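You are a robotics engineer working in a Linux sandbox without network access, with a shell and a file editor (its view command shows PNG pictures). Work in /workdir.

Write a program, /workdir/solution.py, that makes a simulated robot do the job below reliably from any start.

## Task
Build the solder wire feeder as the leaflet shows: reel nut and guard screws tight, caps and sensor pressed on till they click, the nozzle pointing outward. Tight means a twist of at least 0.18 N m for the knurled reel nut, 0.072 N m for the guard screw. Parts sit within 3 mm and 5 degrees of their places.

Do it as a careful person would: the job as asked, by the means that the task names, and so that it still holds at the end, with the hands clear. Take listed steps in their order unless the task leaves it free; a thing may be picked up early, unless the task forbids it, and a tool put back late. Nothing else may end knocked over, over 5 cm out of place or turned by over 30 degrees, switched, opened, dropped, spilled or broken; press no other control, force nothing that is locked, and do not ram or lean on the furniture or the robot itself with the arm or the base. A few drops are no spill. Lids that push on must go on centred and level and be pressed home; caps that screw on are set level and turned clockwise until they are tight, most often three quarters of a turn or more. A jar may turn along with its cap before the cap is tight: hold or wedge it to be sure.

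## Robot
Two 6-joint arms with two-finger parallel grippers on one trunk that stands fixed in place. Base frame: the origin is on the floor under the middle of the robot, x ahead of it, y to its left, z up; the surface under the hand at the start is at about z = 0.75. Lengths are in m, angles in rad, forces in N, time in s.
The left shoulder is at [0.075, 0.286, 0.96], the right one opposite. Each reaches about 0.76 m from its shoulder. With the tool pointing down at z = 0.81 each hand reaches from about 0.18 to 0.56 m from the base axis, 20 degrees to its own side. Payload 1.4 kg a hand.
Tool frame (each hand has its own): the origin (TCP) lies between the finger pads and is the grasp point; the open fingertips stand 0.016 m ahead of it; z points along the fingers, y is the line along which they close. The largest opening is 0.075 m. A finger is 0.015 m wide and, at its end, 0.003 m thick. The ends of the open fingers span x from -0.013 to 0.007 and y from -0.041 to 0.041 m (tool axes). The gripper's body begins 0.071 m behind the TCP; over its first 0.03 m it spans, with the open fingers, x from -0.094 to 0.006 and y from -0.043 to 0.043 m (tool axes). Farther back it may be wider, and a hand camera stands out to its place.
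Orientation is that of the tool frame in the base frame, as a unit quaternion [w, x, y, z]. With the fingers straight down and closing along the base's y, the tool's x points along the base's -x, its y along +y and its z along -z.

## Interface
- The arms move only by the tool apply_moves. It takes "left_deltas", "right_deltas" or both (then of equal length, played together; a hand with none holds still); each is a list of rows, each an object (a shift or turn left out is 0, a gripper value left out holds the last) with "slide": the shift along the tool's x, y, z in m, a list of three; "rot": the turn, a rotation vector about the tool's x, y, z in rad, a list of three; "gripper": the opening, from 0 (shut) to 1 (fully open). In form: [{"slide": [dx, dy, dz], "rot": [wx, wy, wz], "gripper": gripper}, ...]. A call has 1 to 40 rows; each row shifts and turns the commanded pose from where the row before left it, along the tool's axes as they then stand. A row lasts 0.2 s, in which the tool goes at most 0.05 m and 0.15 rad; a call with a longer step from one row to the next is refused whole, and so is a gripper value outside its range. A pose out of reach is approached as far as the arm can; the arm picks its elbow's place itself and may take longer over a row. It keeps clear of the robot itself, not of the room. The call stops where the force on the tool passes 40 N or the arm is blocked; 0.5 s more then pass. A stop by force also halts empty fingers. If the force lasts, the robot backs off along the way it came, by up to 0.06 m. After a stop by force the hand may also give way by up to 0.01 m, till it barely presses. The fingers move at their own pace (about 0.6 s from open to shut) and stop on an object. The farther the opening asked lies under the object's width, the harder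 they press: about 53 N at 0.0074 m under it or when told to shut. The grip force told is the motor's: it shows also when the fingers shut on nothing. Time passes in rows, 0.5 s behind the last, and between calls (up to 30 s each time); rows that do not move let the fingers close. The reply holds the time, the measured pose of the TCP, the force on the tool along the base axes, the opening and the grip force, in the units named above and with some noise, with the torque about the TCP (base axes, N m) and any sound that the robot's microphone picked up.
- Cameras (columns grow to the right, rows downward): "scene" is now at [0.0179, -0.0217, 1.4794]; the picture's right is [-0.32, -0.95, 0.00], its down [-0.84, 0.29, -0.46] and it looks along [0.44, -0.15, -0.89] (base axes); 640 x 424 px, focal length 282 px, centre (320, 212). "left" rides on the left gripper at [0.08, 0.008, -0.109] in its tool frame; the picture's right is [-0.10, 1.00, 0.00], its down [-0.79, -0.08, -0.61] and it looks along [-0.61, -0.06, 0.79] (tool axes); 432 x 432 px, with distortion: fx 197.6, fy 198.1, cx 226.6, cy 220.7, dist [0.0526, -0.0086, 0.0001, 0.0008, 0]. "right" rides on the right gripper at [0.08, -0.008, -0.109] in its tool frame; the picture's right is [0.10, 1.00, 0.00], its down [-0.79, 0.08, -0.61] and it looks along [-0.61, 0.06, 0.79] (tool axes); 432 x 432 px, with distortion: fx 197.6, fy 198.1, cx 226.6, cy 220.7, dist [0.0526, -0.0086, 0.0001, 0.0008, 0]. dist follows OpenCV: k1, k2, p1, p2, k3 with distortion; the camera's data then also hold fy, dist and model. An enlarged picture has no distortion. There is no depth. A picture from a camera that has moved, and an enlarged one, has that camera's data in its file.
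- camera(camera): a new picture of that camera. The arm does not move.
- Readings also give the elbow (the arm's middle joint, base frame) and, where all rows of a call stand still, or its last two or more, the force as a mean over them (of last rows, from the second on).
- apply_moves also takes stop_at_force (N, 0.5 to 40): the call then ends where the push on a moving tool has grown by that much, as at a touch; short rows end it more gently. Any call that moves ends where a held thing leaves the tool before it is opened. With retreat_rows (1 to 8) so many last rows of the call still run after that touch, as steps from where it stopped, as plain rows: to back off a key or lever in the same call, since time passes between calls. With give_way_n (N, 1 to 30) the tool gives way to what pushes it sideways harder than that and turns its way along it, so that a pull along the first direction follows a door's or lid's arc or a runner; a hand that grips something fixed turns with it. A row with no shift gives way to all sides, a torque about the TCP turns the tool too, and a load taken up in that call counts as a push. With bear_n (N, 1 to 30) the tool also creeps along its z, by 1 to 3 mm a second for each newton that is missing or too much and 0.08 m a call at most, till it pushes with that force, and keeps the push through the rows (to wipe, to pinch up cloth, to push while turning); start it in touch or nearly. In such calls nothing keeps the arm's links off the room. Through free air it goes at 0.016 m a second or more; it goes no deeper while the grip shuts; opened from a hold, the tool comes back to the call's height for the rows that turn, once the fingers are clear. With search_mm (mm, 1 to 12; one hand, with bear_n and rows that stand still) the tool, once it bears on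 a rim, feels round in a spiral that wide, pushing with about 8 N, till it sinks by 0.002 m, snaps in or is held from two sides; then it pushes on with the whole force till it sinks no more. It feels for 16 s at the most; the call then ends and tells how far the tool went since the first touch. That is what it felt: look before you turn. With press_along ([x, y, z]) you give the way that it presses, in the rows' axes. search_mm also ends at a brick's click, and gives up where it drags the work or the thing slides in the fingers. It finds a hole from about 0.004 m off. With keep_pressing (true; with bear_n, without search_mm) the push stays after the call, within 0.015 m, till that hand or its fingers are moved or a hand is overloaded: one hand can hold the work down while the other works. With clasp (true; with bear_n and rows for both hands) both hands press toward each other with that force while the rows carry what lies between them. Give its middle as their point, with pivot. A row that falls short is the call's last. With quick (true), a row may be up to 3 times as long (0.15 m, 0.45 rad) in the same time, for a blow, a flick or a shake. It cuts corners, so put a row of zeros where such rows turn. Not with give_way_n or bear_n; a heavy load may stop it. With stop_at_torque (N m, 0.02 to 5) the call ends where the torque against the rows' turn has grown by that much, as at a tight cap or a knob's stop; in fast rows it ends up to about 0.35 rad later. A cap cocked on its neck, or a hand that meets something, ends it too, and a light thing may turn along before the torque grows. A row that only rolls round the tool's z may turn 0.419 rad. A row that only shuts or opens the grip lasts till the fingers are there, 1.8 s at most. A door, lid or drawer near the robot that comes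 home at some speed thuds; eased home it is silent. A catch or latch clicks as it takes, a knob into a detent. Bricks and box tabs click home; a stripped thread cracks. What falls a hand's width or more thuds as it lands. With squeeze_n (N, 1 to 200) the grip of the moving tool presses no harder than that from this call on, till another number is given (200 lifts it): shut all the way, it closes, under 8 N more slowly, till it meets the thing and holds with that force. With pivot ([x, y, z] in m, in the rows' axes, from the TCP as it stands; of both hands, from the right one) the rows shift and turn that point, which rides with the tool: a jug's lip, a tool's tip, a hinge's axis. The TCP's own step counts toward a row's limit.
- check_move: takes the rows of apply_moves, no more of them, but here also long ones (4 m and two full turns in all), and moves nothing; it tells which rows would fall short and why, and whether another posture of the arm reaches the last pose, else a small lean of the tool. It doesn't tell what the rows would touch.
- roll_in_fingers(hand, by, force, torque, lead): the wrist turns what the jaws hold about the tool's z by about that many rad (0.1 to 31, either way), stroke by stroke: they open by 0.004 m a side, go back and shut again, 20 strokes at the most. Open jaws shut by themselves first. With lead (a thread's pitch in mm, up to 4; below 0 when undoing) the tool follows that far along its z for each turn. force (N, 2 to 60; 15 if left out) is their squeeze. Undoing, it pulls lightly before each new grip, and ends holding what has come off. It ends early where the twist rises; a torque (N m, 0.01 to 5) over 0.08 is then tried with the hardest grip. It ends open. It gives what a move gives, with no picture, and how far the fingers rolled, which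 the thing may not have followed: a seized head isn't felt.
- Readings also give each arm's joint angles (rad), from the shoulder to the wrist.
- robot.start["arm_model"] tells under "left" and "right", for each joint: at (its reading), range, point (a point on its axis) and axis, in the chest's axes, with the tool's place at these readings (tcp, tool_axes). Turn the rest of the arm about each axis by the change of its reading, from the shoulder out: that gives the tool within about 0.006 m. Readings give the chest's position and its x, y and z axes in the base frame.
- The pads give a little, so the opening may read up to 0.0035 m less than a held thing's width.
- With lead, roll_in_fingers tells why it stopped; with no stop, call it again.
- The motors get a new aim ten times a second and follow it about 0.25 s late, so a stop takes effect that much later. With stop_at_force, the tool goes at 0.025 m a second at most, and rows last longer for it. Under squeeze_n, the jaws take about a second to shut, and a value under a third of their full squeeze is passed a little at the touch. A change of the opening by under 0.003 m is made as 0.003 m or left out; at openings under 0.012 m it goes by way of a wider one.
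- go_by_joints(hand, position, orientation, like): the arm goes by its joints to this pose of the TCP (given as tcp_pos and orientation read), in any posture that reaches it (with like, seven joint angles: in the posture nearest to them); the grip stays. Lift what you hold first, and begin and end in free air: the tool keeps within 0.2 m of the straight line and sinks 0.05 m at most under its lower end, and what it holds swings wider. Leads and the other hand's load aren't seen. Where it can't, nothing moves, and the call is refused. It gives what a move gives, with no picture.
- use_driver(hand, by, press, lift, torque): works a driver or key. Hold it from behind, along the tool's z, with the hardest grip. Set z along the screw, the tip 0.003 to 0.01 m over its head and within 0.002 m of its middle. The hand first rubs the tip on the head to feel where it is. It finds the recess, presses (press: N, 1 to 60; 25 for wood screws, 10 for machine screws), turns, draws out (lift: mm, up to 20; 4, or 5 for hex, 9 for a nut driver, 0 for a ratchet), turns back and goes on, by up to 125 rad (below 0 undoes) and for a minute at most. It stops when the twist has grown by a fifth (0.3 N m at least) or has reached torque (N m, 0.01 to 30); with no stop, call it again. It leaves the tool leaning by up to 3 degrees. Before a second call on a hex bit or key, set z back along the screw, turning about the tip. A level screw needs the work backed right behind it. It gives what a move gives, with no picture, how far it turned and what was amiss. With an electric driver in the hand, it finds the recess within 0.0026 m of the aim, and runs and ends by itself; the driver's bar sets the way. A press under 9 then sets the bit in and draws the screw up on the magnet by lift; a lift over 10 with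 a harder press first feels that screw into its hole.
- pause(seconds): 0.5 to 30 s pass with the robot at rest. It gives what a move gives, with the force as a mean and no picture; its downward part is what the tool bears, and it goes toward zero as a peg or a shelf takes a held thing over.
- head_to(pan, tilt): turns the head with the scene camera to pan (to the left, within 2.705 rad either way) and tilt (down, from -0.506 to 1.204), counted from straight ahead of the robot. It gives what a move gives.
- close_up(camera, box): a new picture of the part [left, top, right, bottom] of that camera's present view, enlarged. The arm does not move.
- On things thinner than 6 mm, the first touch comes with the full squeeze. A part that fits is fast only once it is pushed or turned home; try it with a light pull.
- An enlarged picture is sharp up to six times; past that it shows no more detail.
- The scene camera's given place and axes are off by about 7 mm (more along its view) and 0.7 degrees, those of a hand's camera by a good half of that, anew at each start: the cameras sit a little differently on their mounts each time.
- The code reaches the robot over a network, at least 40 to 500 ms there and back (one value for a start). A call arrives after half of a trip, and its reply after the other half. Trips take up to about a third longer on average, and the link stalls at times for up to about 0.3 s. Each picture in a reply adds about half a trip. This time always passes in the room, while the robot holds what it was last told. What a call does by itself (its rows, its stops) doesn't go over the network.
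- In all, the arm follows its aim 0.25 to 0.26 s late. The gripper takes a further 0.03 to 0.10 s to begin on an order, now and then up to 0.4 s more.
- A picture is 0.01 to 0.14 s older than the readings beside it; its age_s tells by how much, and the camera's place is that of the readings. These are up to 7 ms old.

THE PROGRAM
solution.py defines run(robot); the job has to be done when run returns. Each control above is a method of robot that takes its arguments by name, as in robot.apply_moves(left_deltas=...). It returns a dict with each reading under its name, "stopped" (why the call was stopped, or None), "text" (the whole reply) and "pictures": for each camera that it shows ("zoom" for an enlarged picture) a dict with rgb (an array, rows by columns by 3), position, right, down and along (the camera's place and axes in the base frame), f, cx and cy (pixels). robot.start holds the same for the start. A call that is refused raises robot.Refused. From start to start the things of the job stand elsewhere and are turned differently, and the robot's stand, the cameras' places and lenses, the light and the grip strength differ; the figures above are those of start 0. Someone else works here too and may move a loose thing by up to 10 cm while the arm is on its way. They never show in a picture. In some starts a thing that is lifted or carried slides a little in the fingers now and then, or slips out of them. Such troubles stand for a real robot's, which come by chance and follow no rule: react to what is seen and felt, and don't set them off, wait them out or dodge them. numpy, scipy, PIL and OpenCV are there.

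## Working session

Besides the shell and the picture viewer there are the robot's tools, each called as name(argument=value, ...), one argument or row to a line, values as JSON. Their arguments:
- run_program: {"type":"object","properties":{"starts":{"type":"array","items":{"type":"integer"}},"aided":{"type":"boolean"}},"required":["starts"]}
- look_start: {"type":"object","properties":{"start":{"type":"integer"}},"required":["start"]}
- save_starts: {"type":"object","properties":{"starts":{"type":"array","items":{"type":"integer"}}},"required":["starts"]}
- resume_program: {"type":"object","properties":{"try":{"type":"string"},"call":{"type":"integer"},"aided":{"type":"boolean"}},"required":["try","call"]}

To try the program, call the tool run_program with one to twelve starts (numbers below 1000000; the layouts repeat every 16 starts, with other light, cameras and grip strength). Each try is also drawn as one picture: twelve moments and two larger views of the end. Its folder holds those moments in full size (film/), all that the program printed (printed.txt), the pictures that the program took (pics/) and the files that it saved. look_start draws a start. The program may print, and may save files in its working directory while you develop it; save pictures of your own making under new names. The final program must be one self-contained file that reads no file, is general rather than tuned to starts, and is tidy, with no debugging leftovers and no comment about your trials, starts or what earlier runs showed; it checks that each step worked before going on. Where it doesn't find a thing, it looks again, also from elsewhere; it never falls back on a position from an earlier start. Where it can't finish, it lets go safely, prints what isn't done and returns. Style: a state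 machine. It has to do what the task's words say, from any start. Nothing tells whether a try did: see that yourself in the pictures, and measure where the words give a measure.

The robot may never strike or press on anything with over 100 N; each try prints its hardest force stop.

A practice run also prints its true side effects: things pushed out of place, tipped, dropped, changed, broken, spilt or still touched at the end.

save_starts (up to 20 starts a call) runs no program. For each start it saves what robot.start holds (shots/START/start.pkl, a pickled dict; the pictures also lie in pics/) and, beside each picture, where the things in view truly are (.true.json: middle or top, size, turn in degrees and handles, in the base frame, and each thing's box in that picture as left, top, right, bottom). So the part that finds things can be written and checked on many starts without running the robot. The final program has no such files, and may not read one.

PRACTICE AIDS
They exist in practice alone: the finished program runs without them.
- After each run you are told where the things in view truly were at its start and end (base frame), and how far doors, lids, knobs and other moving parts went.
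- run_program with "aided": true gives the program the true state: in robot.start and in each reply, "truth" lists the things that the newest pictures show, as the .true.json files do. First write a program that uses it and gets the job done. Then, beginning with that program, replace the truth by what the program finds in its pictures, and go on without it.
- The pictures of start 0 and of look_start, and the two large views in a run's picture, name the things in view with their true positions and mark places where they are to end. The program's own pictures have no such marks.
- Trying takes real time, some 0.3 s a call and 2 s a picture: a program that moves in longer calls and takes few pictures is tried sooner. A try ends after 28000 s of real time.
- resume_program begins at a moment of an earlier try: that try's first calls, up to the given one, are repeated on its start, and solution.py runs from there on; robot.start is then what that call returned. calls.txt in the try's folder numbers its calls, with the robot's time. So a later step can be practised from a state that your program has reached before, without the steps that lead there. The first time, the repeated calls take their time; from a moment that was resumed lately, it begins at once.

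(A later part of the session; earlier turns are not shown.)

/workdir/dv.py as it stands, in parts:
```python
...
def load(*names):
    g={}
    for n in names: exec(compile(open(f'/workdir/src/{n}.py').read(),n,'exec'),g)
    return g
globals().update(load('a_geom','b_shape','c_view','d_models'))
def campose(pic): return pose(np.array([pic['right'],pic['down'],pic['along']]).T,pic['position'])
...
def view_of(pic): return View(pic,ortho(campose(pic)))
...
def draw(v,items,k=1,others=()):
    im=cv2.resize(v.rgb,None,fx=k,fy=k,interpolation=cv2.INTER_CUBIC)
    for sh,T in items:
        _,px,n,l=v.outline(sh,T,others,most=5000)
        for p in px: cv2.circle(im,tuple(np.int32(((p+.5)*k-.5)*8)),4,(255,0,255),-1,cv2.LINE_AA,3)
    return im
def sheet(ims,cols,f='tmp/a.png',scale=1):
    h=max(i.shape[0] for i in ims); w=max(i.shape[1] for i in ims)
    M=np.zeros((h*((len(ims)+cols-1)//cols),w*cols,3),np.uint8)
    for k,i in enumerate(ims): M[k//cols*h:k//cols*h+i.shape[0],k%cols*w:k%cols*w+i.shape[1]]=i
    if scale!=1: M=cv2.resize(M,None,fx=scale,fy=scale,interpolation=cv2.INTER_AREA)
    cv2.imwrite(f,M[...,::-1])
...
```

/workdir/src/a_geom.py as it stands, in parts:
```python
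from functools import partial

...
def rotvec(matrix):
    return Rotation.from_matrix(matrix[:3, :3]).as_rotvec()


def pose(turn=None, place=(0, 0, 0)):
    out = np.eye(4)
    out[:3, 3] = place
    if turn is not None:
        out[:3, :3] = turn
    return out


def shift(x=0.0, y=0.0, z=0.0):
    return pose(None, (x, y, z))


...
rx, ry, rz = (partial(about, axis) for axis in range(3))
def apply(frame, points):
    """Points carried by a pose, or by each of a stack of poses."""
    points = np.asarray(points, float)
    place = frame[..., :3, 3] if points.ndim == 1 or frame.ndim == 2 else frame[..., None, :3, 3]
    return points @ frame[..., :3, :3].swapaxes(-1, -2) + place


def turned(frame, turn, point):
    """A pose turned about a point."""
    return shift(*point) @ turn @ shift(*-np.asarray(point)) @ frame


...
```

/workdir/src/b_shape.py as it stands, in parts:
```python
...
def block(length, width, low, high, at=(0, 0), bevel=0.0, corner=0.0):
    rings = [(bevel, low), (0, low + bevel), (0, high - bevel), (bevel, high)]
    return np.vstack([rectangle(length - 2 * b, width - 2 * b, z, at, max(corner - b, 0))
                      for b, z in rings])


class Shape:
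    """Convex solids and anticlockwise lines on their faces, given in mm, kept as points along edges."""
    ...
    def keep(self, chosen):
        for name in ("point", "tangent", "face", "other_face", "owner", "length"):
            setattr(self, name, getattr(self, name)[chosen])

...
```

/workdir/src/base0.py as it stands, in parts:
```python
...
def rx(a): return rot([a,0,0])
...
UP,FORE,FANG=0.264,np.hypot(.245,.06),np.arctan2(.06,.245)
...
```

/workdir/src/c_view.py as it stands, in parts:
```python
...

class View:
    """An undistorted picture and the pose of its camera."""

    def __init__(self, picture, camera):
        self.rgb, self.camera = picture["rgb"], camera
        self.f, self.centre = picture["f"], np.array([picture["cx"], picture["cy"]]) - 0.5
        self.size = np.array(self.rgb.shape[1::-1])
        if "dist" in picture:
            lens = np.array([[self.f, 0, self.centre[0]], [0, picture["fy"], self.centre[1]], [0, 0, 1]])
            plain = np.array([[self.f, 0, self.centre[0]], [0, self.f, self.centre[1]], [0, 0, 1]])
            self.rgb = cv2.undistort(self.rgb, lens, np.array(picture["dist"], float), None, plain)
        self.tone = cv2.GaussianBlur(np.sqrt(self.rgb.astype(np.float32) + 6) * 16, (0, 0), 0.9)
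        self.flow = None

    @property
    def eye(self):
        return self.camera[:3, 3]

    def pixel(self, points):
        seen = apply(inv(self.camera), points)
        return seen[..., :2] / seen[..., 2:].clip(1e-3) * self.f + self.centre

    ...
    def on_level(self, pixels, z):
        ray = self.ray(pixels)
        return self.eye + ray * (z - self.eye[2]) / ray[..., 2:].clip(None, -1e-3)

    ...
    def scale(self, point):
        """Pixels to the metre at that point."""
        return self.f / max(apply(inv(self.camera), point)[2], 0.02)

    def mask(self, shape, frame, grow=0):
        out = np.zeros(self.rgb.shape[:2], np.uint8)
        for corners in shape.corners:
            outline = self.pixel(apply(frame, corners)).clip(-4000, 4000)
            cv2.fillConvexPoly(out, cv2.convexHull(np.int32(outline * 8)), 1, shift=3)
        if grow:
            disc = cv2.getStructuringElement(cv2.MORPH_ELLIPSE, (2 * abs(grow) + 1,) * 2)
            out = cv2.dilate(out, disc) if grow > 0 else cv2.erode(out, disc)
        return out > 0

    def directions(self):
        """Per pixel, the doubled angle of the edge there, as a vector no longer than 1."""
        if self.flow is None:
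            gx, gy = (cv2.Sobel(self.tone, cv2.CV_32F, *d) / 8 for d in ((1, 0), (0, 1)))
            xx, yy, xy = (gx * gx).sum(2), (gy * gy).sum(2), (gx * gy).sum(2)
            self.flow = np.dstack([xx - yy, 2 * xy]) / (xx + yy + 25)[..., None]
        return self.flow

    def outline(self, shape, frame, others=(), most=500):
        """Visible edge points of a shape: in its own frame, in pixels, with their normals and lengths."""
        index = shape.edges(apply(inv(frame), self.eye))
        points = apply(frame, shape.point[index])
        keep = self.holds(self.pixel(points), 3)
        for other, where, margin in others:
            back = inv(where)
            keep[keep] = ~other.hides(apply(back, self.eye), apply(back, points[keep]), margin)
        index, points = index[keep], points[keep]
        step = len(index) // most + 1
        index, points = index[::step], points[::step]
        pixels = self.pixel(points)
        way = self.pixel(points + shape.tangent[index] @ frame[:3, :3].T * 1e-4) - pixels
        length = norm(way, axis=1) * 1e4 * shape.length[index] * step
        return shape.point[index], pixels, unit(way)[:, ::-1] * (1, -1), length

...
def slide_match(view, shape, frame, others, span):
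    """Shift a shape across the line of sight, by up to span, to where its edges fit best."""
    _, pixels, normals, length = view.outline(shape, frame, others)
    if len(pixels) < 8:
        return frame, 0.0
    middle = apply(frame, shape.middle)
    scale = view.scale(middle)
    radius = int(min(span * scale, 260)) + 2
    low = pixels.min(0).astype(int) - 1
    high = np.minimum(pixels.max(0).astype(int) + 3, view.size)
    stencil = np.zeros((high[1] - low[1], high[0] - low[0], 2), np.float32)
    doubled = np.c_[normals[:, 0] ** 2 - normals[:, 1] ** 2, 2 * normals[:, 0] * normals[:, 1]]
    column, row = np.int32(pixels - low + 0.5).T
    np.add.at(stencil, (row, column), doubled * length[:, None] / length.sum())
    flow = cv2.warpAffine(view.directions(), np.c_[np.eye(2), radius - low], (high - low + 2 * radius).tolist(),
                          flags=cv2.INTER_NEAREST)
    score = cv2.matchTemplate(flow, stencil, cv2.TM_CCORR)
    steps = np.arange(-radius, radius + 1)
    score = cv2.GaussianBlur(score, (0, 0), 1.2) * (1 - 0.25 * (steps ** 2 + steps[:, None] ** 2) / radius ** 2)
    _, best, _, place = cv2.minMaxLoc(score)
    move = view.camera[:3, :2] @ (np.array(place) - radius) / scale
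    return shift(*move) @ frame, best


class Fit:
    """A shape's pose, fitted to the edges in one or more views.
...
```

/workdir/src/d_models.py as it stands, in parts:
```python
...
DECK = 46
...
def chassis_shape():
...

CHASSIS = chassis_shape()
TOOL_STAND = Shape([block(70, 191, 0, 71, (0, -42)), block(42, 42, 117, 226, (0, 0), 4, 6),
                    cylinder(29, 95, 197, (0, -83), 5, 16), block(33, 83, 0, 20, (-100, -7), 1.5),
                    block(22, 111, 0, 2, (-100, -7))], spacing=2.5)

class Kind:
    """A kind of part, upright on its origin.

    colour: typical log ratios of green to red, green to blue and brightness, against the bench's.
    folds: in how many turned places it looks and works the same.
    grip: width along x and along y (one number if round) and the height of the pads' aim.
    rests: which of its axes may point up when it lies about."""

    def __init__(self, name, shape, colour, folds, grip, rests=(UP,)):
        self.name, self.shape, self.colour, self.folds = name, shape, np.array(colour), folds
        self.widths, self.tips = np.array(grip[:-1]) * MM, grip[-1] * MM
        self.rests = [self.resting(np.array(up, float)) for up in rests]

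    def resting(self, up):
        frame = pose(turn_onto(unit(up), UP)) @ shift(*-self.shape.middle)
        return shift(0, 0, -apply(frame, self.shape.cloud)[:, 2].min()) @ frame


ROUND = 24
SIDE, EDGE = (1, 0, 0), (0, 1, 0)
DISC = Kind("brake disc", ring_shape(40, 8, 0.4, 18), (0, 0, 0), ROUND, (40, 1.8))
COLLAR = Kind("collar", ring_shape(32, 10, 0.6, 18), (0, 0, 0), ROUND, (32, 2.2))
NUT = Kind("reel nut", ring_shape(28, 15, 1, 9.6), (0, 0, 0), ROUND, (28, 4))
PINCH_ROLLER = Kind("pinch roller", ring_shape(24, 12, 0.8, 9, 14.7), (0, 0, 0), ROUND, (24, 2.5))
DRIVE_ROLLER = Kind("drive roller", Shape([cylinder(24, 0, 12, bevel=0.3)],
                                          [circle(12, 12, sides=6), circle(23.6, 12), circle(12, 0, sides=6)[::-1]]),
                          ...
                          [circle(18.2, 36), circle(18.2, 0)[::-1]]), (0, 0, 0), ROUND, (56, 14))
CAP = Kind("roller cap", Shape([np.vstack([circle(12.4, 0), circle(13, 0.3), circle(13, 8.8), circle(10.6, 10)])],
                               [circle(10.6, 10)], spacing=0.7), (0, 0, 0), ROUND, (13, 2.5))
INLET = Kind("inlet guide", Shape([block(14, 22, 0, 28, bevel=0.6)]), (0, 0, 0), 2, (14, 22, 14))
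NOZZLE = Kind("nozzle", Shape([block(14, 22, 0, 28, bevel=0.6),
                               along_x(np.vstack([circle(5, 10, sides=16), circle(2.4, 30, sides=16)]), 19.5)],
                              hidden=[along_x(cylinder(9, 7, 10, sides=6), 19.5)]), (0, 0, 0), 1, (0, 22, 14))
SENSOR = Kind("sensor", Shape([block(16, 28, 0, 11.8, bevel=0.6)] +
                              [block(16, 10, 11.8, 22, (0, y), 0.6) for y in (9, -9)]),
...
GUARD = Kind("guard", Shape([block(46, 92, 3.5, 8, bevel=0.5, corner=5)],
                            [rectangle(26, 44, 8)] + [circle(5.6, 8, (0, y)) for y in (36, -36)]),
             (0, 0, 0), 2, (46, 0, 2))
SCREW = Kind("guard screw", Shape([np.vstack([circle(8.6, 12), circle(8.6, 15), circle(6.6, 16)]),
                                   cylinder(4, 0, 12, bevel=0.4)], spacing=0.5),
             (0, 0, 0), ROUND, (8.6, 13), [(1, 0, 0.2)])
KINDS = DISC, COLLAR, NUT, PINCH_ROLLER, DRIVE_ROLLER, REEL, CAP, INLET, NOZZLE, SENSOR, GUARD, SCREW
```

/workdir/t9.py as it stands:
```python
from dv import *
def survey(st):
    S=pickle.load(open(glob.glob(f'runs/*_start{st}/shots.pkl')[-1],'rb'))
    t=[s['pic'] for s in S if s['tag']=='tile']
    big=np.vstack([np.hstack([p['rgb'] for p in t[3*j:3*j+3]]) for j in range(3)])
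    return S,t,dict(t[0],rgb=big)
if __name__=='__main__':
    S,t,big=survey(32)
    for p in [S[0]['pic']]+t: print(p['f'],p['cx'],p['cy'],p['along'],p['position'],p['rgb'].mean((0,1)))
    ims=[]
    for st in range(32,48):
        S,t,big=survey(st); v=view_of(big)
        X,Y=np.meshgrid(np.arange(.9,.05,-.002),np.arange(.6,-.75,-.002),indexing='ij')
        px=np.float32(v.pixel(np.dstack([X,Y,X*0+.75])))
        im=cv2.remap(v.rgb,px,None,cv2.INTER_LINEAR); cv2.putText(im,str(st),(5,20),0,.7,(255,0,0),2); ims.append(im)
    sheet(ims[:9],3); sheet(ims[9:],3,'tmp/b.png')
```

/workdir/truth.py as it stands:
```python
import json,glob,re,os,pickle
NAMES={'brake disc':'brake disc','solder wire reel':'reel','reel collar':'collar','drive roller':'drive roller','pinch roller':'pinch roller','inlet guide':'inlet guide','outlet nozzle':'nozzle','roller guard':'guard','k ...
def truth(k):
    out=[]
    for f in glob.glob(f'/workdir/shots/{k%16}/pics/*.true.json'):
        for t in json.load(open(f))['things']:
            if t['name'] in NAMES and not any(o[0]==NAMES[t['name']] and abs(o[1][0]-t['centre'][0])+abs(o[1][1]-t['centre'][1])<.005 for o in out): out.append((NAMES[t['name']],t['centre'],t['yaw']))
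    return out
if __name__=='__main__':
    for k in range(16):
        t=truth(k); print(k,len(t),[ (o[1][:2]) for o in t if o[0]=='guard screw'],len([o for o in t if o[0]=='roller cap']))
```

View /workdir/tmp/a.png

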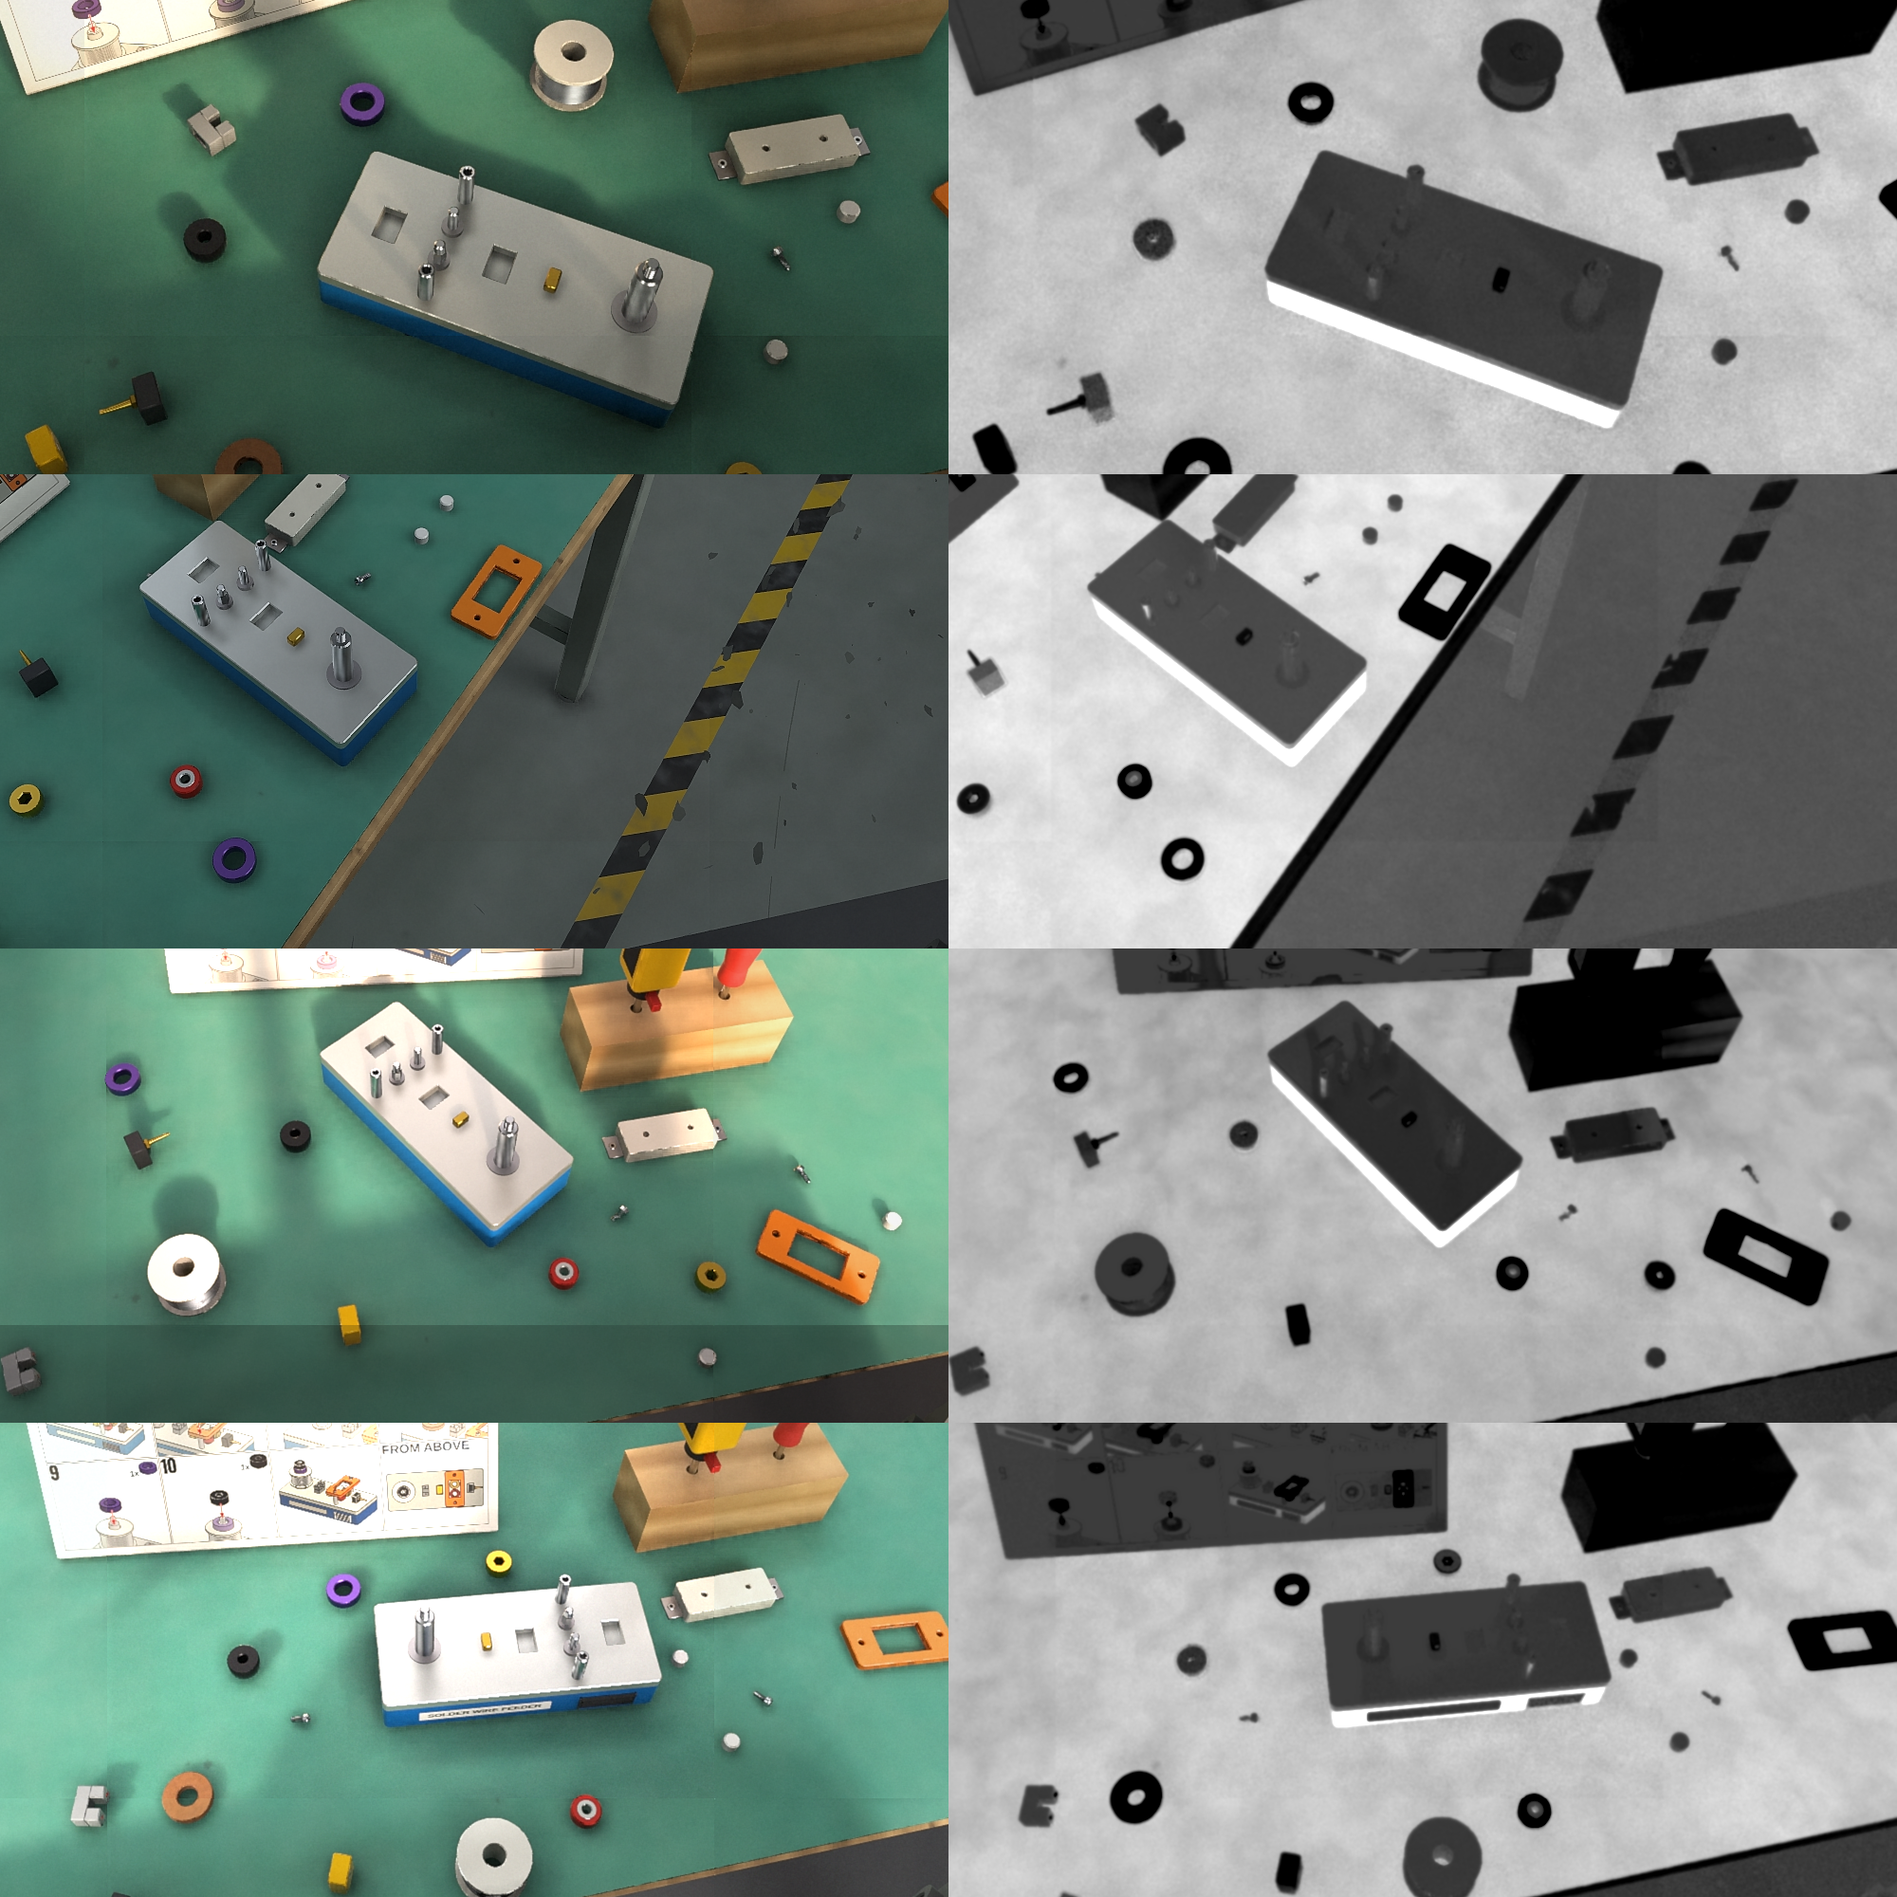

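```bash
cd /workdir; python - <<'EOF'
s=open('src/c_view.py').read()
s=s.replace('''        self.tone = cv2.GaussianBlur(np.sqrt(self.rgb.astype(np.float32) + 6) * 16, (0, 0), 0.9)
        self.flow = None
''','''        self.rgb = np.float32(self.rgb)
        self.tone = cv2.GaussianBlur(np.sqrt(self.rgb + 6) * 16, (0, 0), 0.9)
''')
old=s[s.index('    def directions(self):'):s.index('    def outline(self')]
new='''    @cached_property
    def directions(self):
        """Per pixel, the doubled angle of the edge there, as a vector no longer than 1."""
        gx, gy = (cv2.Sobel(self.tone, cv2.CV_32F, *d) / 8 for d in ((1, 0), (0, 1)))
        xx, yy, xy = (gx * gx).sum(2), (gy * gy).sum(2), (gx * gy).sum(2)
        return np.dstack([xx - yy, 2 * xy]) / (xx + yy + 25)[..., None]

    @cached_property
    def tints(self):
        """Per pixel, the logs of green over red, of green over blue and of the brightness."""
        red, green, blue = cv2.split(np.log(cv2.GaussianBlur(self.rgb, (0, 0), 1.0) + 8))
        return np.dstack([green - red, green - blue, (red + green + blue) / 3])

    @cached_property
    def green(self):
        """Which pixels show the bare green bench top."""
        over_red, over_blue = self.tints[..., 0], self.tints[..., 1]
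        likely = (over_blue > -0.08) & (over_blue < 0.5)
        sample = over_red[likely & (over_red > 0.25)]
        return likely & (over_red > 0.6 * (np.median(sample) if sample.size else 0.45))

    def cut(self, low, high):
        """The part of this view between two corners, in pixels."""
        low, high = np.int32(low).clip(0, self.size - 2), np.int32(high).clip(2, self.size)
        part = copy(self)
        for name in ("rgb", "tone", "directions", "tints", "green"):
            setattr(part, name, getattr(self, name)[low[1]:high[1], low[0]:high[0]])
        part.centre, part.size = self.centre - low, high - low
        return part

'''
s=s.replace(old,new).replace('view.directions()','view.directions')
old=s[s.index('    def mask(self'):s.index('    @cached_property\n    def directions')]
new='''    def cover(self, clouds, grow=0):
        """The pixels covered by the convex hull of each cloud of points."""
        out = np.zeros(self.rgb.shape[:2], np.uint8)
        for cloud in clouds:
            cloud = cloud[apply(inv(self.camera), cloud)[:, 2] > 0.01]
            if len(cloud) > 2:
                cv2.fillConvexPoly(out, cv2.convexHull(np.int32(self.pixel(cloud).clip(-2e4, 2e4) * 8)), 1, shift=3)
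        return grown(out, grow)

    def mask(self, things, grow=0):
        return self.cover([apply(frame, solid) for shape, frame, *_ in things for solid in shape.corners], grow)

'''
s=s.replace(old,new)
s=s.replace('''class View:''','''def disc(radius):
    return cv2.getStructuringElement(cv2.MORPH_ELLIPSE, (2 * radius + 1,) * 2)


def grown(mask, pixels):
    change = cv2.dilate if pixels > 0 else cv2.erode
    return change(np.uint8(mask), disc(abs(round(pixels)))) > 0


def blobs(mask, least):
    """The outlines of the patches of at least that many pixels, largest first."""
    outlines = cv2.findContours(np.uint8(mask), cv2.RETR_LIST, cv2.CHAIN_APPROX_NONE)[0]
    outer = [line[:, 0] for line in outlines if -cv2.contourArea(line, True) >= least]
    return sorted(outer, key=cv2.contourArea, reverse=True)


class View:''')
open('src/c_view.py','w').write(s)
s=open('src/a_geom.py').read()
s=s.replace('from functools import partial','from copy import copy\nfrom functools import cached_property, partial')
open('src/a_geom.py','w').write(s)
s=open('dv.py').read()
s=s.replace("im=cv2.resize(v.rgb,None","im=cv2.resize(np.uint8(v.rgb.clip(0,255)),None").replace("'d_models')","'d_models','e_find')")
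open('dv.py','w').write(s)
EOF
cat > src/e_find.py <<'EOF'
# ---------------------------------------------------------------- finding things

def standing(view, shape, frame, level):
    """That pose, slid along the line of sight till the shape stands on that level."""
    ray = apply(frame, shape.middle) - view.eye
    return shift(*ray * (level - apply(frame, shape.cloud)[:, 2].min()) / min(ray[2], -0.01)) @ frame


def find_large(overview, view, shape, tinted, level):
    """A large thing on the bench near one of the patches of its colour."""
    guesses = []
    for patch in blobs(tinted, 12)[:3]:
        seed = overview.on_level(patch.mean(0), level + shape.middle[2])
        for yaw in radians(np.arange(0, 360, 5)):
            frame = shift(*seed) @ rz(yaw) @ shift(*-shape.middle)
            for span in (0.16, 0.03):
                frame, score = slide_match(overview, shape, frame, (), span)
                frame = standing(overview, shape, frame, level)
            guesses.append((score, frame))
    fits = []
    for _, frame in sorted(guesses, key=lambda guess: -guess[0])[:6]:
        fit = Fit([view], shape, frame, (0.02, 0.02, 0.015, 0.012, 0.012, 0.1), reach=12)
        fits.append(Fit([view], shape, fit.pose, (0.02, 0.02, 0.015, 0.012, 0.012, 0.1), expected=frame, reach=4))
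    return max(fits, key=lambda fit: fit.quality, default=None)


def bench_outline(view, level):
    """The corners of the convex part of the bench top that this view shows."""
    patches = blobs(grown(grown(view.green, -3), 3), 0.03 * view.green.size)
    return view.on_level(cv2.convexHull(np.vstack(patches))[:, 0], level)


def colour_of(view, inside):
    """The tints of the pixels inside that aren't bench, against those of the bench around them."""
    own, around = inside & ~view.green, view.green & ~inside
    if own.sum() < 6 or around.sum() < 6:
        return None
    return np.median(view.tints[own], axis=0) - np.median(view.tints[around], axis=0)
EOF
cat > t12.py <<'EOF'
from t9 import *
from truth import truth
import time
def stitched(st):
    S,t,big=survey(st); full=S[0]['pic']['rgb'].astype(np.float32); rows=[]
    for j in range(3):
        row=[]
        for i in range(3):
            tile=t[3*j+i]['rgb'].astype(np.float32); ref=full[70+106*j:176+106*j,80+160*i:240+160*i].mean(2)
            small=cv2.resize(tile,(160,106),interpolation=cv2.INTER_AREA).mean(2); k=(ref<170)&(small<170)
            row.append(tile*ref[k].sum()/small[k].sum())
        rows.append(np.hstack(row))
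    return view_of(S[0]['pic']),view_of(dict(big,rgb=np.vstack(rows)))
if __name__=='__main__':
    K={k.name:k for k in KINDS}; col={n:[] for n in K}; keep={}
    for st in range(32,48):
        f,v=stitched(st); t0=time.time(); tr=truth(st)
        out=bench_outline(v,.75); on=f.cover([out])
        c=find_large(f,v,CHASSIS,on&(f.tints[...,1]<-.2)&(f.tints[...,0]>.4),.75)
        s=find_large(f,v,TOOL_STAND,on&(f.tints[...,1]>.9)&(f.tints[...,0]>-.4),.75)
        ct=[o for o in tr if o[0]=='chassis'][0]; CT=shift(*ct[1][:2],.75)@rz(radians(ct[2]))
        d=[o for o in tr if o[0]=='driver']
        print(st,'%.2f %.2f'%(c.quality,s.quality),(c.pose[:3,3]-CT[:3,3])*1000,degrees(rotvec(c.pose@inv(CT))),(s.pose[:2,3]-d[0][1][:2])*1000 if d else '','%.1fs'%(time.time()-t0))
        E=CT@inv(c.pose); v.camera=E@v.camera; keep[st]=(E,CT,E@s.pose)
        for n,p,yaw in tr:
            if n in K:
                k=K[n]; T=shift(p[0],p[1],.75)@rz(radians(yaw))@k.rests[0]
                u=v.pixel(p); w=v.cut(u-70,u+70); T,_=slide_match(w,k.shape,T,(),.008)
                cc=colour_of(w,w.mask([(k.shape,T)],-1))
                if cc is not None: col[n].append(cc)
    for n,c in col.items(): c=np.array(c); print('%-13s'%n,len(c),np.median(c,0),np.percentile(c,5,axis=0),np.percentile(c,95,axis=0))
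    pickle.dump(keep,open('tmp/keep.pkl','wb'))
EOF
export OMP_NUM_THREADS=1 OPENBLAS_NUM_THREADS=1; python t12.py
```

```text
32 0.91 0.78 [ 7.05 -4.02 -1.76] [-0.04 -0.63 -0.22] [ 8.   -7.32] 11.2s
33 0.94 0.89 [  0.26   5.21 -14.02] [ 0.1  -0.02  0.73]  7.7s
34 0.94 0.87 [ 2.51 10.5   5.35] [-0.15 -0.54  0.46] [5.6  8.89] 15.9s
35 0.92 0.85 [-2.66  6.51  0.73] [-0.09 -0.83  0.84] [-0.93  6.6 ] 7.8s
36 0.96 0.80 [-2.35  3.65  8.33] [-0.18 -0.4   0.53] [1.57 3.33] 15.8s
37 0.96 0.81 [ 8.59 -2.61 -7.36] [ 0.16 -0.58  0.52] [ 8.81 -4.01] 9.7s
38 0.95 0.78 [-1.55  5.64  4.69] [-0.43 -0.29 -0.27] [-2.09  5.13] 10.6s
39 0.93 0.85 [ 9.6  -2.99  0.32] [ 0.01 -1.18 -0.37]  8.8s
40 0.92 0.88 [ 3.88  2.34 12.24] [ 0.63 -0.6   0.36]  10.0s
41 0.92 0.82 [-0.2   9.87  2.66] [ 0.15 -0.49  0.91] [2.43 8.72] 8.8s
42 0.69 0.94 [-11.91  -1.08  18.75] [-0.62  0.21 -1.45] [-3.84 -4.26] 10.0sTraceback (most recent call last):
  File "/workdir/t12.py", line 23, in <module>
    print(st,'%.2f %.2f'%(c.quality,s.quality),(c.pose[:3,3]-CT[:3,3])*1000,degrees(rotvec(c.pose@inv(CT))),(s.pose[:2,3]-d[0][1][:2])*1000 if d else '','%.1fs'%(time.time()-t0))
                          ^^^^^^^^^
AttributeError: 'NoneType' object has no attribute 'quality'
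```

```bash
cd /workdir; python - <<'EOF'
s=open('src/c_view.py').read()
s=s.replace('''    def cut(self, low, high):''','''    def from_above(self, low, high, level, step):
        """This picture as a camera at the same place would take it looking straight down on a patch of a level."""
        x, y = np.meshgrid(np.arange(low[0], high[0], step), np.arange(high[1], low[1], -step))
        source = self.rgb if step * self.scale((x.mean(), y.mean(), level)) < 2 else cv2.blur(self.rgb, (3, 3))
        rgb = cv2.remap(source, np.float32(self.pixel(np.dstack([x, y, 0 * x + level]))), None, cv2.INTER_LINEAR)
        lens = dict(f=(self.eye[2] - level) / step, cx=(self.eye[0] - low[0]) / step + 0.5,
                    cy=(high[1] - self.eye[1]) / step + 0.5)
        return View(dict(lens, rgb=rgb), shift(*self.eye) @ rx(pi))

    def cut(self, low, high):''')
open('src/c_view.py','w').write(s)
s=open('src/d_models.py').read()
s=s.replace("CHASSIS = chassis_shape()\n","CHASSIS = chassis_shape()\nDECK_PLATE = Shape([block(230, 96, DECK - 1, DECK)], spacing=3)\n")
open('src/d_models.py','w').write(s)
EOF
cat > src/e_find.py <<'EOF'
# ---------------------------------------------------------------- finding things

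def sweep(view, shape, frame, yaws, span, others=()):
    """The places near a pose where a shape matches at each of some turns about its origin, best first."""
    found = [slide_match(view, shape, turned(frame, rz(yaw), frame[:3, 3]), others, span) for yaw in yaws]
    return [frame for frame, _ in sorted(found, key=lambda match: -match[1])]


def best_fit(view, shape, guesses, leeway, span, others=(), reach=10):
    fits = []
    for guess in guesses:
        start, _ = slide_match(view, shape, guess, others, span)
        rough = Fit([view], shape, start, leeway, others, reach=reach)
        fits.append(Fit([view], shape, rough.pose, leeway, others, expected=start, reach=4))
    return max(fits, key=lambda fit: fit.quality)


SURVEY_LEEWAY = (0.02, 0.02, 0.012, 0.012, 0.012, 0.1)


def find_chassis(coarse, fine, level, others):
    middle = coarse.on_level(coarse.size / 2, level)
    plates = sweep(coarse, DECK_PLATE, shift(*middle), radians(np.arange(0, 180, 3)), 0.65)[:2]
    guesses = [plate @ rz(yaw) for plate in plates for yaw in (0, pi)]
    return best_fit(fine, CHASSIS, guesses, SURVEY_LEEWAY, 0.01, others)


def find_tool_stand(coarse, fine, level):
    yellow = blobs((coarse.tints[..., 1] > 0.9) & (coarse.tints[..., 0] > -0.4), 100)
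    if not yellow:
        return None
    driver = coarse.on_level(yellow[0].mean(0), level + 0.17) - 0.17 * UP
    guesses = sweep(coarse, TOOL_STAND, shift(*driver), radians(np.arange(0, 360, 5)), 0.04)[:2]
    return best_fit(fine, TOOL_STAND, guesses, SURVEY_LEEWAY, 0.01)


def bench_outline(view, level):
    """The corners of the convex part of the bench top that this view shows."""
    patches = blobs(grown(grown(view.green, -3), 3), 0.03 * view.green.size)
    return view.on_level(cv2.convexHull(np.vstack(patches))[:, 0], level)


def colour_of(view, inside):
    """The tints of the pixels inside that aren't bench, against those of the bench around them."""
    own, around = inside & ~view.green, view.green & ~inside
    if own.sum() < 6 or around.sum() < 6:
        return None
    return np.median(view.tints[own], axis=0) - np.median(view.tints[around], axis=0)
EOF
python - <<'EOF'
s=open('/workdir/t12.py').read()
s=s.replace("    return view_of(S[0]['pic']),view_of(dict(big,rgb=np.vstack(rows)))","    v=view_of(dict(big,rgb=np.vstack(rows)))\n    return v.from_above((.12,-.75),(1.0,.55),.75,.003),v.from_above((.12,-.75),(1.0,.55),.75,.0008)")
a=s.index("        c=find_large"); b=s.index("        ct=")
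s=s[:a]+"        s=find_tool_stand(f,v,.75); c=find_chassis(f,v,.75,[(TOOL_STAND,s.pose,0)])\n"+s[b:]
open('/workdir/t12.py','w').write(s)
EOF
export OMP_NUM_THREADS=1 OPENBLAS_NUM_THREADS=1; python t12.py
```

```text
32 0.92 0.80 [ 7.05 -4.   -1.71] [-0.03 -0.68 -0.2 ] [ 8.06 -7.32] 5.4s
33 0.93 0.74 [  0.26   5.21 -13.97] [ 0.09 -0.04  0.72]  5.4s
34 0.94 0.79 [ 2.53 10.51  5.43] [-0.17 -0.62  0.45] [5.65 8.8 ] 6.3s
35 0.93 0.88 [-3.19  6.73  1.54] [-0.   -0.78  0.81] [-0.99  6.65] 5.8s
36 0.95 0.79 [-2.4   3.7   8.46] [-0.2  -0.43  0.52] [1.58 3.36] 6.0s
37 0.93 0.80 [ 8.5  -2.56 -7.13] [ 0.16 -0.61  0.53] [ 8.77 -3.89] 4.6s
38 0.93 0.79 [-1.83  5.73  5.08] [-0.44 -0.29 -0.27] [-2.07  5.12] 4.9s
39 0.89 0.80 [ 9.56 -3.    0.47] [-0.02 -1.18 -0.38]  4.2s
40 0.92 0.77 [ 3.84  2.34 12.39] [ 0.63 -0.63  0.37]  4.7s
41 0.93 0.75 [-0.28  9.92  2.82] [ 0.17 -0.47  0.91] [2.44 8.75] 6.4s
42 0.93 0.86 [-1.19 -3.1   4.7 ] [ 0.54 -0.05 -1.04] [-3.48 -4.48] 5.2s
43 0.93 0.77 [  3.03 -14.81   2.48] [-0.28 -0.39  0.04] [  2.94 -15.52] 5.7s
44 0.92 0.77 [  7.04   6.56 -11.84] [ 0.41 -0.58  0.76] [9.89 7.94] 5.8s
45 0.94 0.79 [-5.16 -6.99 13.07] [-0.31 -1.05  0.22] [-2.72 -9.58] 7.2s
46 0.92 0.78 [ 5.32  6.98 -4.22] [ 0.52 -0.82  0.04] [7.34 6.06] 6.4s
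47 0.93 0.81 [10.02 -3.66 16.27] [-0.15 -1.05 -0.15]  5.3s
brake disc    16 [-0.83  0.21 -0.13] [-0.84  0.21 -0.15] [-0.8   0.24 -0.06]
collar        16 [-0.78 -0.78  0.03] [-0.81 -0.81 -0.16] [-0.75 -0.75  0.14]
reel nut      16 [-0.48 -0.15 -0.86] [-0.5  -0.18 -0.98] [-0.46 -0.14 -0.67]
pinch roller  16 [-1.23 -0.05 -0.24] [-1.31 -0.06 -0.33] [-1.07 -0.02 -0.1 ]
drive roller  16 [-0.65  0.75  0.04] [-0.68  0.7  -0.36] [-0.62  0.79  0.31]
reel          16 [-0.48 -0.09  0.72] [-0.51 -0.11  0.62] [-0.46 -0.08  0.9 ]
roller cap    30 [-0.47 -0.11  0.58] [-0.5  -0.12  0.47] [-0.45 -0.1   0.66]
inlet guide   16 [-0.68  1.21 -0.01] [-0.72  1.06 -0.18] [-0.62  1.53  0.1 ]
nozzle        16 [-0.44 -0.12 -0.62] [-0.47 -0.15 -0.73] [-0.37 -0.1  -0.51]
sensor        16 [-0.46 -0.14  0.23] [-0.48 -0.14  0.18] [-0.45 -0.12  0.34]
guard         16 [-1.04  0.77  0.04] [-1.1   0.44 -0.03] [-0.83  0.88  0.11]
guard screw   15 [-0.38 -0.09  0.06] [-0.43 -0.13 -0.23] [-0.24 -0.05  0.37]
```

```bash
cd /workdir; python - <<'EOF'
s=open('src/d_models.py').read()
col={'"brake disc"':(-.83,.21,-.13),'"collar"':(-.78,-.78,0),'"reel nut"':(-.48,-.15,-.85),'"pinch roller"':(-1.2,-.05,-.24),'"drive roller"':(-.63,.75,0),'"reel"':(-.48,-.09,.7),'"roller cap"':(-.47,-.11,.58),'"inlet guide"':(-.68,1.25,0),'"nozzle"':(-.44,-.12,-.62),'"sensor"':(-.46,-.14,.23),'"guard"':(-1.0,.72,.04),'"guard screw"':(-.36,-.09,.06)}
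for n,c in col.items():
    i=s.index('Kind('+n+','); j=s.index('(0, 0, 0)',i); s=s[:j]+str(c)+s[j+9:]
s=s.replace('''    def resting(self, up):''','''    def yaws(self, frame):
        """The turns to try when looking for it in that rest."""
        return radians(np.arange(0, 360 / self.folds - 4 if upright(frame) else 360, 12))

    def mismatch(self, colour):
        """How far a colour is from this kind's; about 1 is usual."""
        return norm((colour - self.colour) / ((0.09, 0.09, 0.3) + 0.2 * abs(self.colour - (-0.47, -0.11, 0)) * (1, 1, 0)))

    def resting(self, up):''')
s=s.replace('''class Kind:''','''def upright(frame):
    return frame[2, 2] > 0.9


class Kind:''')
open('src/d_models.py','w').write(s)
EOF
cat >> src/e_find.py <<'EOF'


def likeness(view, kind, fit, others):
    """How well a part lying on the bench in the fitted pose explains the picture, from 0 to 1."""
    part, mm = [(kind.shape, fit.pose)], view.scale(fit.pose[:3, 3]) * MM
    inside, known = view.mask(part, -0.4 * mm), view.mask(others, 1.5 * mm)
    ring = view.mask(part, 3.5 * mm) & ~view.mask(part, 1.5 * mm) & ~known
    if (inside & ~known).sum() > 0.25 * inside.sum():
        inside &= ~known
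    colour = colour_of(view, inside)
    if colour is None or not ring.any():
        return 0.0
    filled = min(1.0, (~view.green[inside]).mean() / 0.65)
    shown = min(1.0, fit.length / view.outline(kind.shape, fit.pose)[3].sum() / 0.5)
    return fit.quality * filled * shown * view.green[ring].mean() / (1 + (kind.mismatch(colour) / 3) ** 4)


def fit_lying(view, kind, frame, span, others, yaws=None, height_doubt=0.003):
    """A part near that pose on the bench, at whatever turn: its likeness and pose."""
    middle = apply(frame, kind.shape.middle)
    half = (kind.shape.radius + span + 0.008) * view.scale(middle)
    view = view.cut(view.pixel(middle) - half, view.pixel(middle) + half)
    frames = [turned(frame, rz(yaw), middle) for yaw in (kind.yaws(frame) if yaws is None else yaws)]
    matches = sorted((slide_match(view, kind.shape, frame, others, span) for frame in frames), key=lambda m: -m[1])
    guesses = [standing(view, kind.shape, match, apply(frame, kind.shape.cloud)[:, 2].min()) for match, _ in matches[:3]]
    yaw_doubt = 1e-4 if kind.folds == ROUND and upright(frame) else 0.2
    fit = best_fit(view, kind.shape, guesses, (0.01, 0.01, height_doubt, 0.008, 0.008, yaw_doubt), 0.002, others,
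                   reach=np.clip(1.5 * MM * view.scale(middle), 3, 10))
    return likeness(view, kind, fit, others), fit.pose


def standing(view, shape, frame, level):
    """That pose, slid along the line of sight till the shape stands on that level."""
    ray = apply(frame, shape.middle) - view.eye
    return shift(*ray * (level - apply(frame, shape.cloud)[:, 2].min()) / min(ray[2], -0.01)) @ frame


def find_parts(view, kinds, bench, others):
    """The parts of these kinds on the bench outline, as (likeness, kind, pose), and the mask of what is left."""
    level, found, others, tried = bench[0, 2], [], list(others), set()
    mm = view.scale(view.on_level(view.size / 2, level)) * MM
    for _ in range(2):
        left = view.cover([bench], -1.5 * mm) & ~view.green & ~view.mask(others, 2 * mm)
        for patch in blobs(left, 12 * mm ** 2):
            if patch.tobytes() in tried or np.ptp(patch, axis=0).max() > 150 * mm:
                continue
            tried.add(patch.tobytes())
            best = max(readings_of(view, kinds, patch, level, others), key=lambda one: one[0], default=(0,))
            if best[0] > 0.4:
                found.append(best)
                others.append((best[1].shape, best[2], 0.0))
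    return sorted(found, key=lambda one: -one[0]), left & ~view.mask(others, 2 * mm)


def readings_of(view, kinds, patch, level, others):
    """What a patch in the picture may be."""
    low, high = patch.min(0), patch.max(0)
    near = view.cut(low - 25, high + 25)
    inside = cv2.fillPoly(np.zeros(near.green.shape, np.uint8), [np.int32(patch + near.centre - view.centre)], 1)
    colour = colour_of(near, inside > 0)
    for kind in kinds:
        if colour is None or kind.mismatch(colour) > 4:
            continue
        for rest in kind.rests:
            height = apply(rest, kind.shape.middle)[2]
            frame = shift(*view.on_level((low + high) / 2, level + height) - height * UP) @ rest
            size = cv2.contourArea(cv2.convexHull(np.float32(view.pixel(apply(frame, kind.shape.cloud)))))
            if 0.2 < inside.sum() / size < 2.5:
                span = abs(norm(high - low) / 2 / view.scale(frame[:3, 3]) - kind.shape.radius) + 0.005
                score, place = fit_lying(view, kind, frame, span, others)
                yield score, kind, place
EOF
cat > t13.py <<'EOF'
from t12 import *
import sys
keep=pickle.load(open('tmp/keep.pkl','rb')); ims=[]
for st in map(int,sys.argv[1:]) if sys.argv[1:] else range(32,48):
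    f,v=stitched(st); E,CT,ST=keep[st]; v.camera=E@v.camera; t0=time.time(); tr=truth(st)
    found,left=find_parts(v,KINDS,bench_outline(v,.75),[(CHASSIS,CT,.001),(TOOL_STAND,ST,.001)])
    txt=[]
    for sc,k,T in found:
        c=apply(T,k.shape.middle); d=min([norm(c[:2]-o[1][:2]) for o in tr if o[0]==k.name]+[9])
        if sc<.7 or d>.004: txt.append('%s %.2f %s'%(k.name,sc,'%.0fmm'%(d*1000) if d<.05 else str(c[:2])))
    cnt={k.name:sum(f[1] is k for f in found) for k in KINDS}
    print(st,len(found),'%.1fs'%(time.time()-t0),'; '.join(txt),'COUNT',{n:c for n,c in cnt.items() if c!=(2 if n in('roller cap','guard screw') else 1)},'left',[int(cv2.contourArea(b)*.64) for b in blobs(left,10)])
EOF
export OMP_NUM_THREADS=1 OPENBLAS_NUM_THREADS=1; python t13.py
```

```text
32 14 9.8s guard screw 0.70 [ 0.32 -0.53]; pinch roller 0.69 1mm; reel nut 0.68 1mm; guard screw 0.63 3mm COUNT {} left [203763, 10359]
33 14 16.6s guard screw 0.88 [ 0.57 -0.34]; roller cap 0.83 [ 0.72 -0.2 ]; reel nut 0.69 2mm; collar 0.69 0mm; guard screw 0.54 1mm; guard 0.47 3mm COUNT {} left [103195, 8086, 4827, 973, 68, 7, 6]
34 14 13.5s guard 0.70 2mm; reel nut 0.68 4mm COUNT {} left [162927, 27387, 9373, 1112, 475, 64, 22]
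35 14 10.2s guard 0.58 4mm COUNT {} left [191659, 29451, 10513, 11, 6]
36 15 15.1s guard screw 0.84 [ 0.53 -0.18]; roller cap 0.81 [ 0.29 -0.61]; reel nut 0.69 0mm; guard 0.51 5mm; nozzle 0.49 [ 0.27 -0.72] COUNT {'nozzle': 2} left [145798, 32000, 2578, 2283, 31]
37 14 17.0s inlet guide 0.98 4mm; guard screw 0.83 [ 0.51 -0.11]; guard screw 0.78 [ 0.47 -0.12]; reel nut 0.69 2mm; guard 0.49 5mm COUNT {} left [188317, 46031, 10898, 1609, 1595, 371, 45, 19, 15, 6]
38 14 11.4s guard 0.51 2mm COUNT {} left [120975, 12716, 5132, 1191, 31, 7]
39 13 11.5s reel nut 0.65 1mm; pinch roller 0.45 2mm COUNT {'guard': 0} left [93132, 5537, 7]
40 13 10.5s guard screw 0.84 [ 0.54 -0.08]; reel nut 0.69 1mm COUNT {'guard screw': 1} left [80649, 5910]
41 14 12.5s collar 0.93 5mm; guard screw 0.79 [ 0.53 -0.01]; guard 0.67 0mm; reel nut 0.66 5mm COUNT {} left [118529, 13803]
42 14 10.8s roller cap 0.74 4mm; reel nut 0.66 2mm; guard 0.47 3mm COUNT {} left [178726, 27729, 12039, 504, 179, 62]
43 13 13.0s guard screw 0.67 [ 0.56 -0.25]; guard 0.46 3mm COUNT {'guard screw': 1} left [239439, 8172, 1984, 83, 40, 8]
44 13 10.9s guard screw 0.73 [ 0.49 -0.1 ] COUNT {'guard': 0} left [141255, 15538, 5110, 5000, 1641, 12]
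45 14 11.3s roller cap 0.70 1mm; reel nut 0.66 1mm; guard 0.46 [0.88 0.55] COUNT {} left [265617, 7591, 5408, 58, 36, 12]
46 15 11.9s guard screw 0.85 [ 0.63 -0.24]; guard screw 0.78 [ 0.47 -0.22]; guard 0.49 1mm; inlet guide 0.41 [ 0.48 -0.53] COUNT {'inlet guide': 2} left [112731, 12333, 126, 10]
47 15 11.0s guard screw 0.57 [ 0.95 -0.5 ]; guard 0.55 2mm COUNT {'guard screw': 3} left [135846, 10820, 37]e_find:62: RuntimeWarning: invalid value encountered in scalar divide
```

```bash
cd /workdir
cat > t14.py <<'EOF'
from t12 import *
keep=pickle.load(open('tmp/keep.pkl','rb')); ims=[]
for st,k in((39,GUARD),(44,GUARD),(33,GUARD),(43,SCREW),(32,NUT),(33,SCREW)):
    f,v=stitched(st); E,CT,ST=keep[st]; v.camera=E@v.camera
    p,yaw=[o[1:] for o in truth(st) if o[0]==k.name][0]
    T=shift(p[0],p[1],.75)@rz(radians(yaw))@k.rests[0]; oth=[(CHASSIS,CT,.001),(TOOL_STAND,ST,.001)]
    sc,P=fit_lying(v,k,T,.01,oth); u=v.pixel(p); h=int(k.shape.radius*1250*1.5)+8; w=v.cut(u-h,u+h)
    F=Fit([w],k.shape,P,(.001,)*6,reach=2)
    print(st,k.name,sc,F.quality,colour_of(w,w.mask([(k.shape,P)],-1)),(P[:3,3]-T[:3,3])*1000)
    ims.append(cv2.resize(draw(w,[(k.shape,P)],k=int(300/h)),(560,560)))
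sheet(ims,3)
EOF
export OMP_NUM_THREADS=1 OPENBLAS_NUM_THREADS=1; python t14.py
```

```text
39 guard 0.237978044243669 0.5857375654658296 [-0.81  0.4   0.13] [-1.01 -2.59  0.87]
44 guard 0.3373672864732511 0.625043199682486 [-1.04  0.72  0.05] [ 2.68 -5.2  -1.43]
33 guard 0.47632164367908497 0.7719027078054681 [-0.88  0.51  0.1 ] [ 0.98 -2.3  -0.2 ]
43 guard screw 0.6470412152617495 0.6635946067015106 [-0.41 -0.12  0.13] [ 2.46 -9.55 -0.08]
32 reel nut 0.6790960600077905 0.6791125104507486 [-0.48 -0.16 -0.79] [ 0.88 -0.18 -0.42]
33 guard screw 0.5318202920229683 0.8461407900088893 [-0.41 -0.09  0.09] [ 4.23  4.78 -0.12]
```

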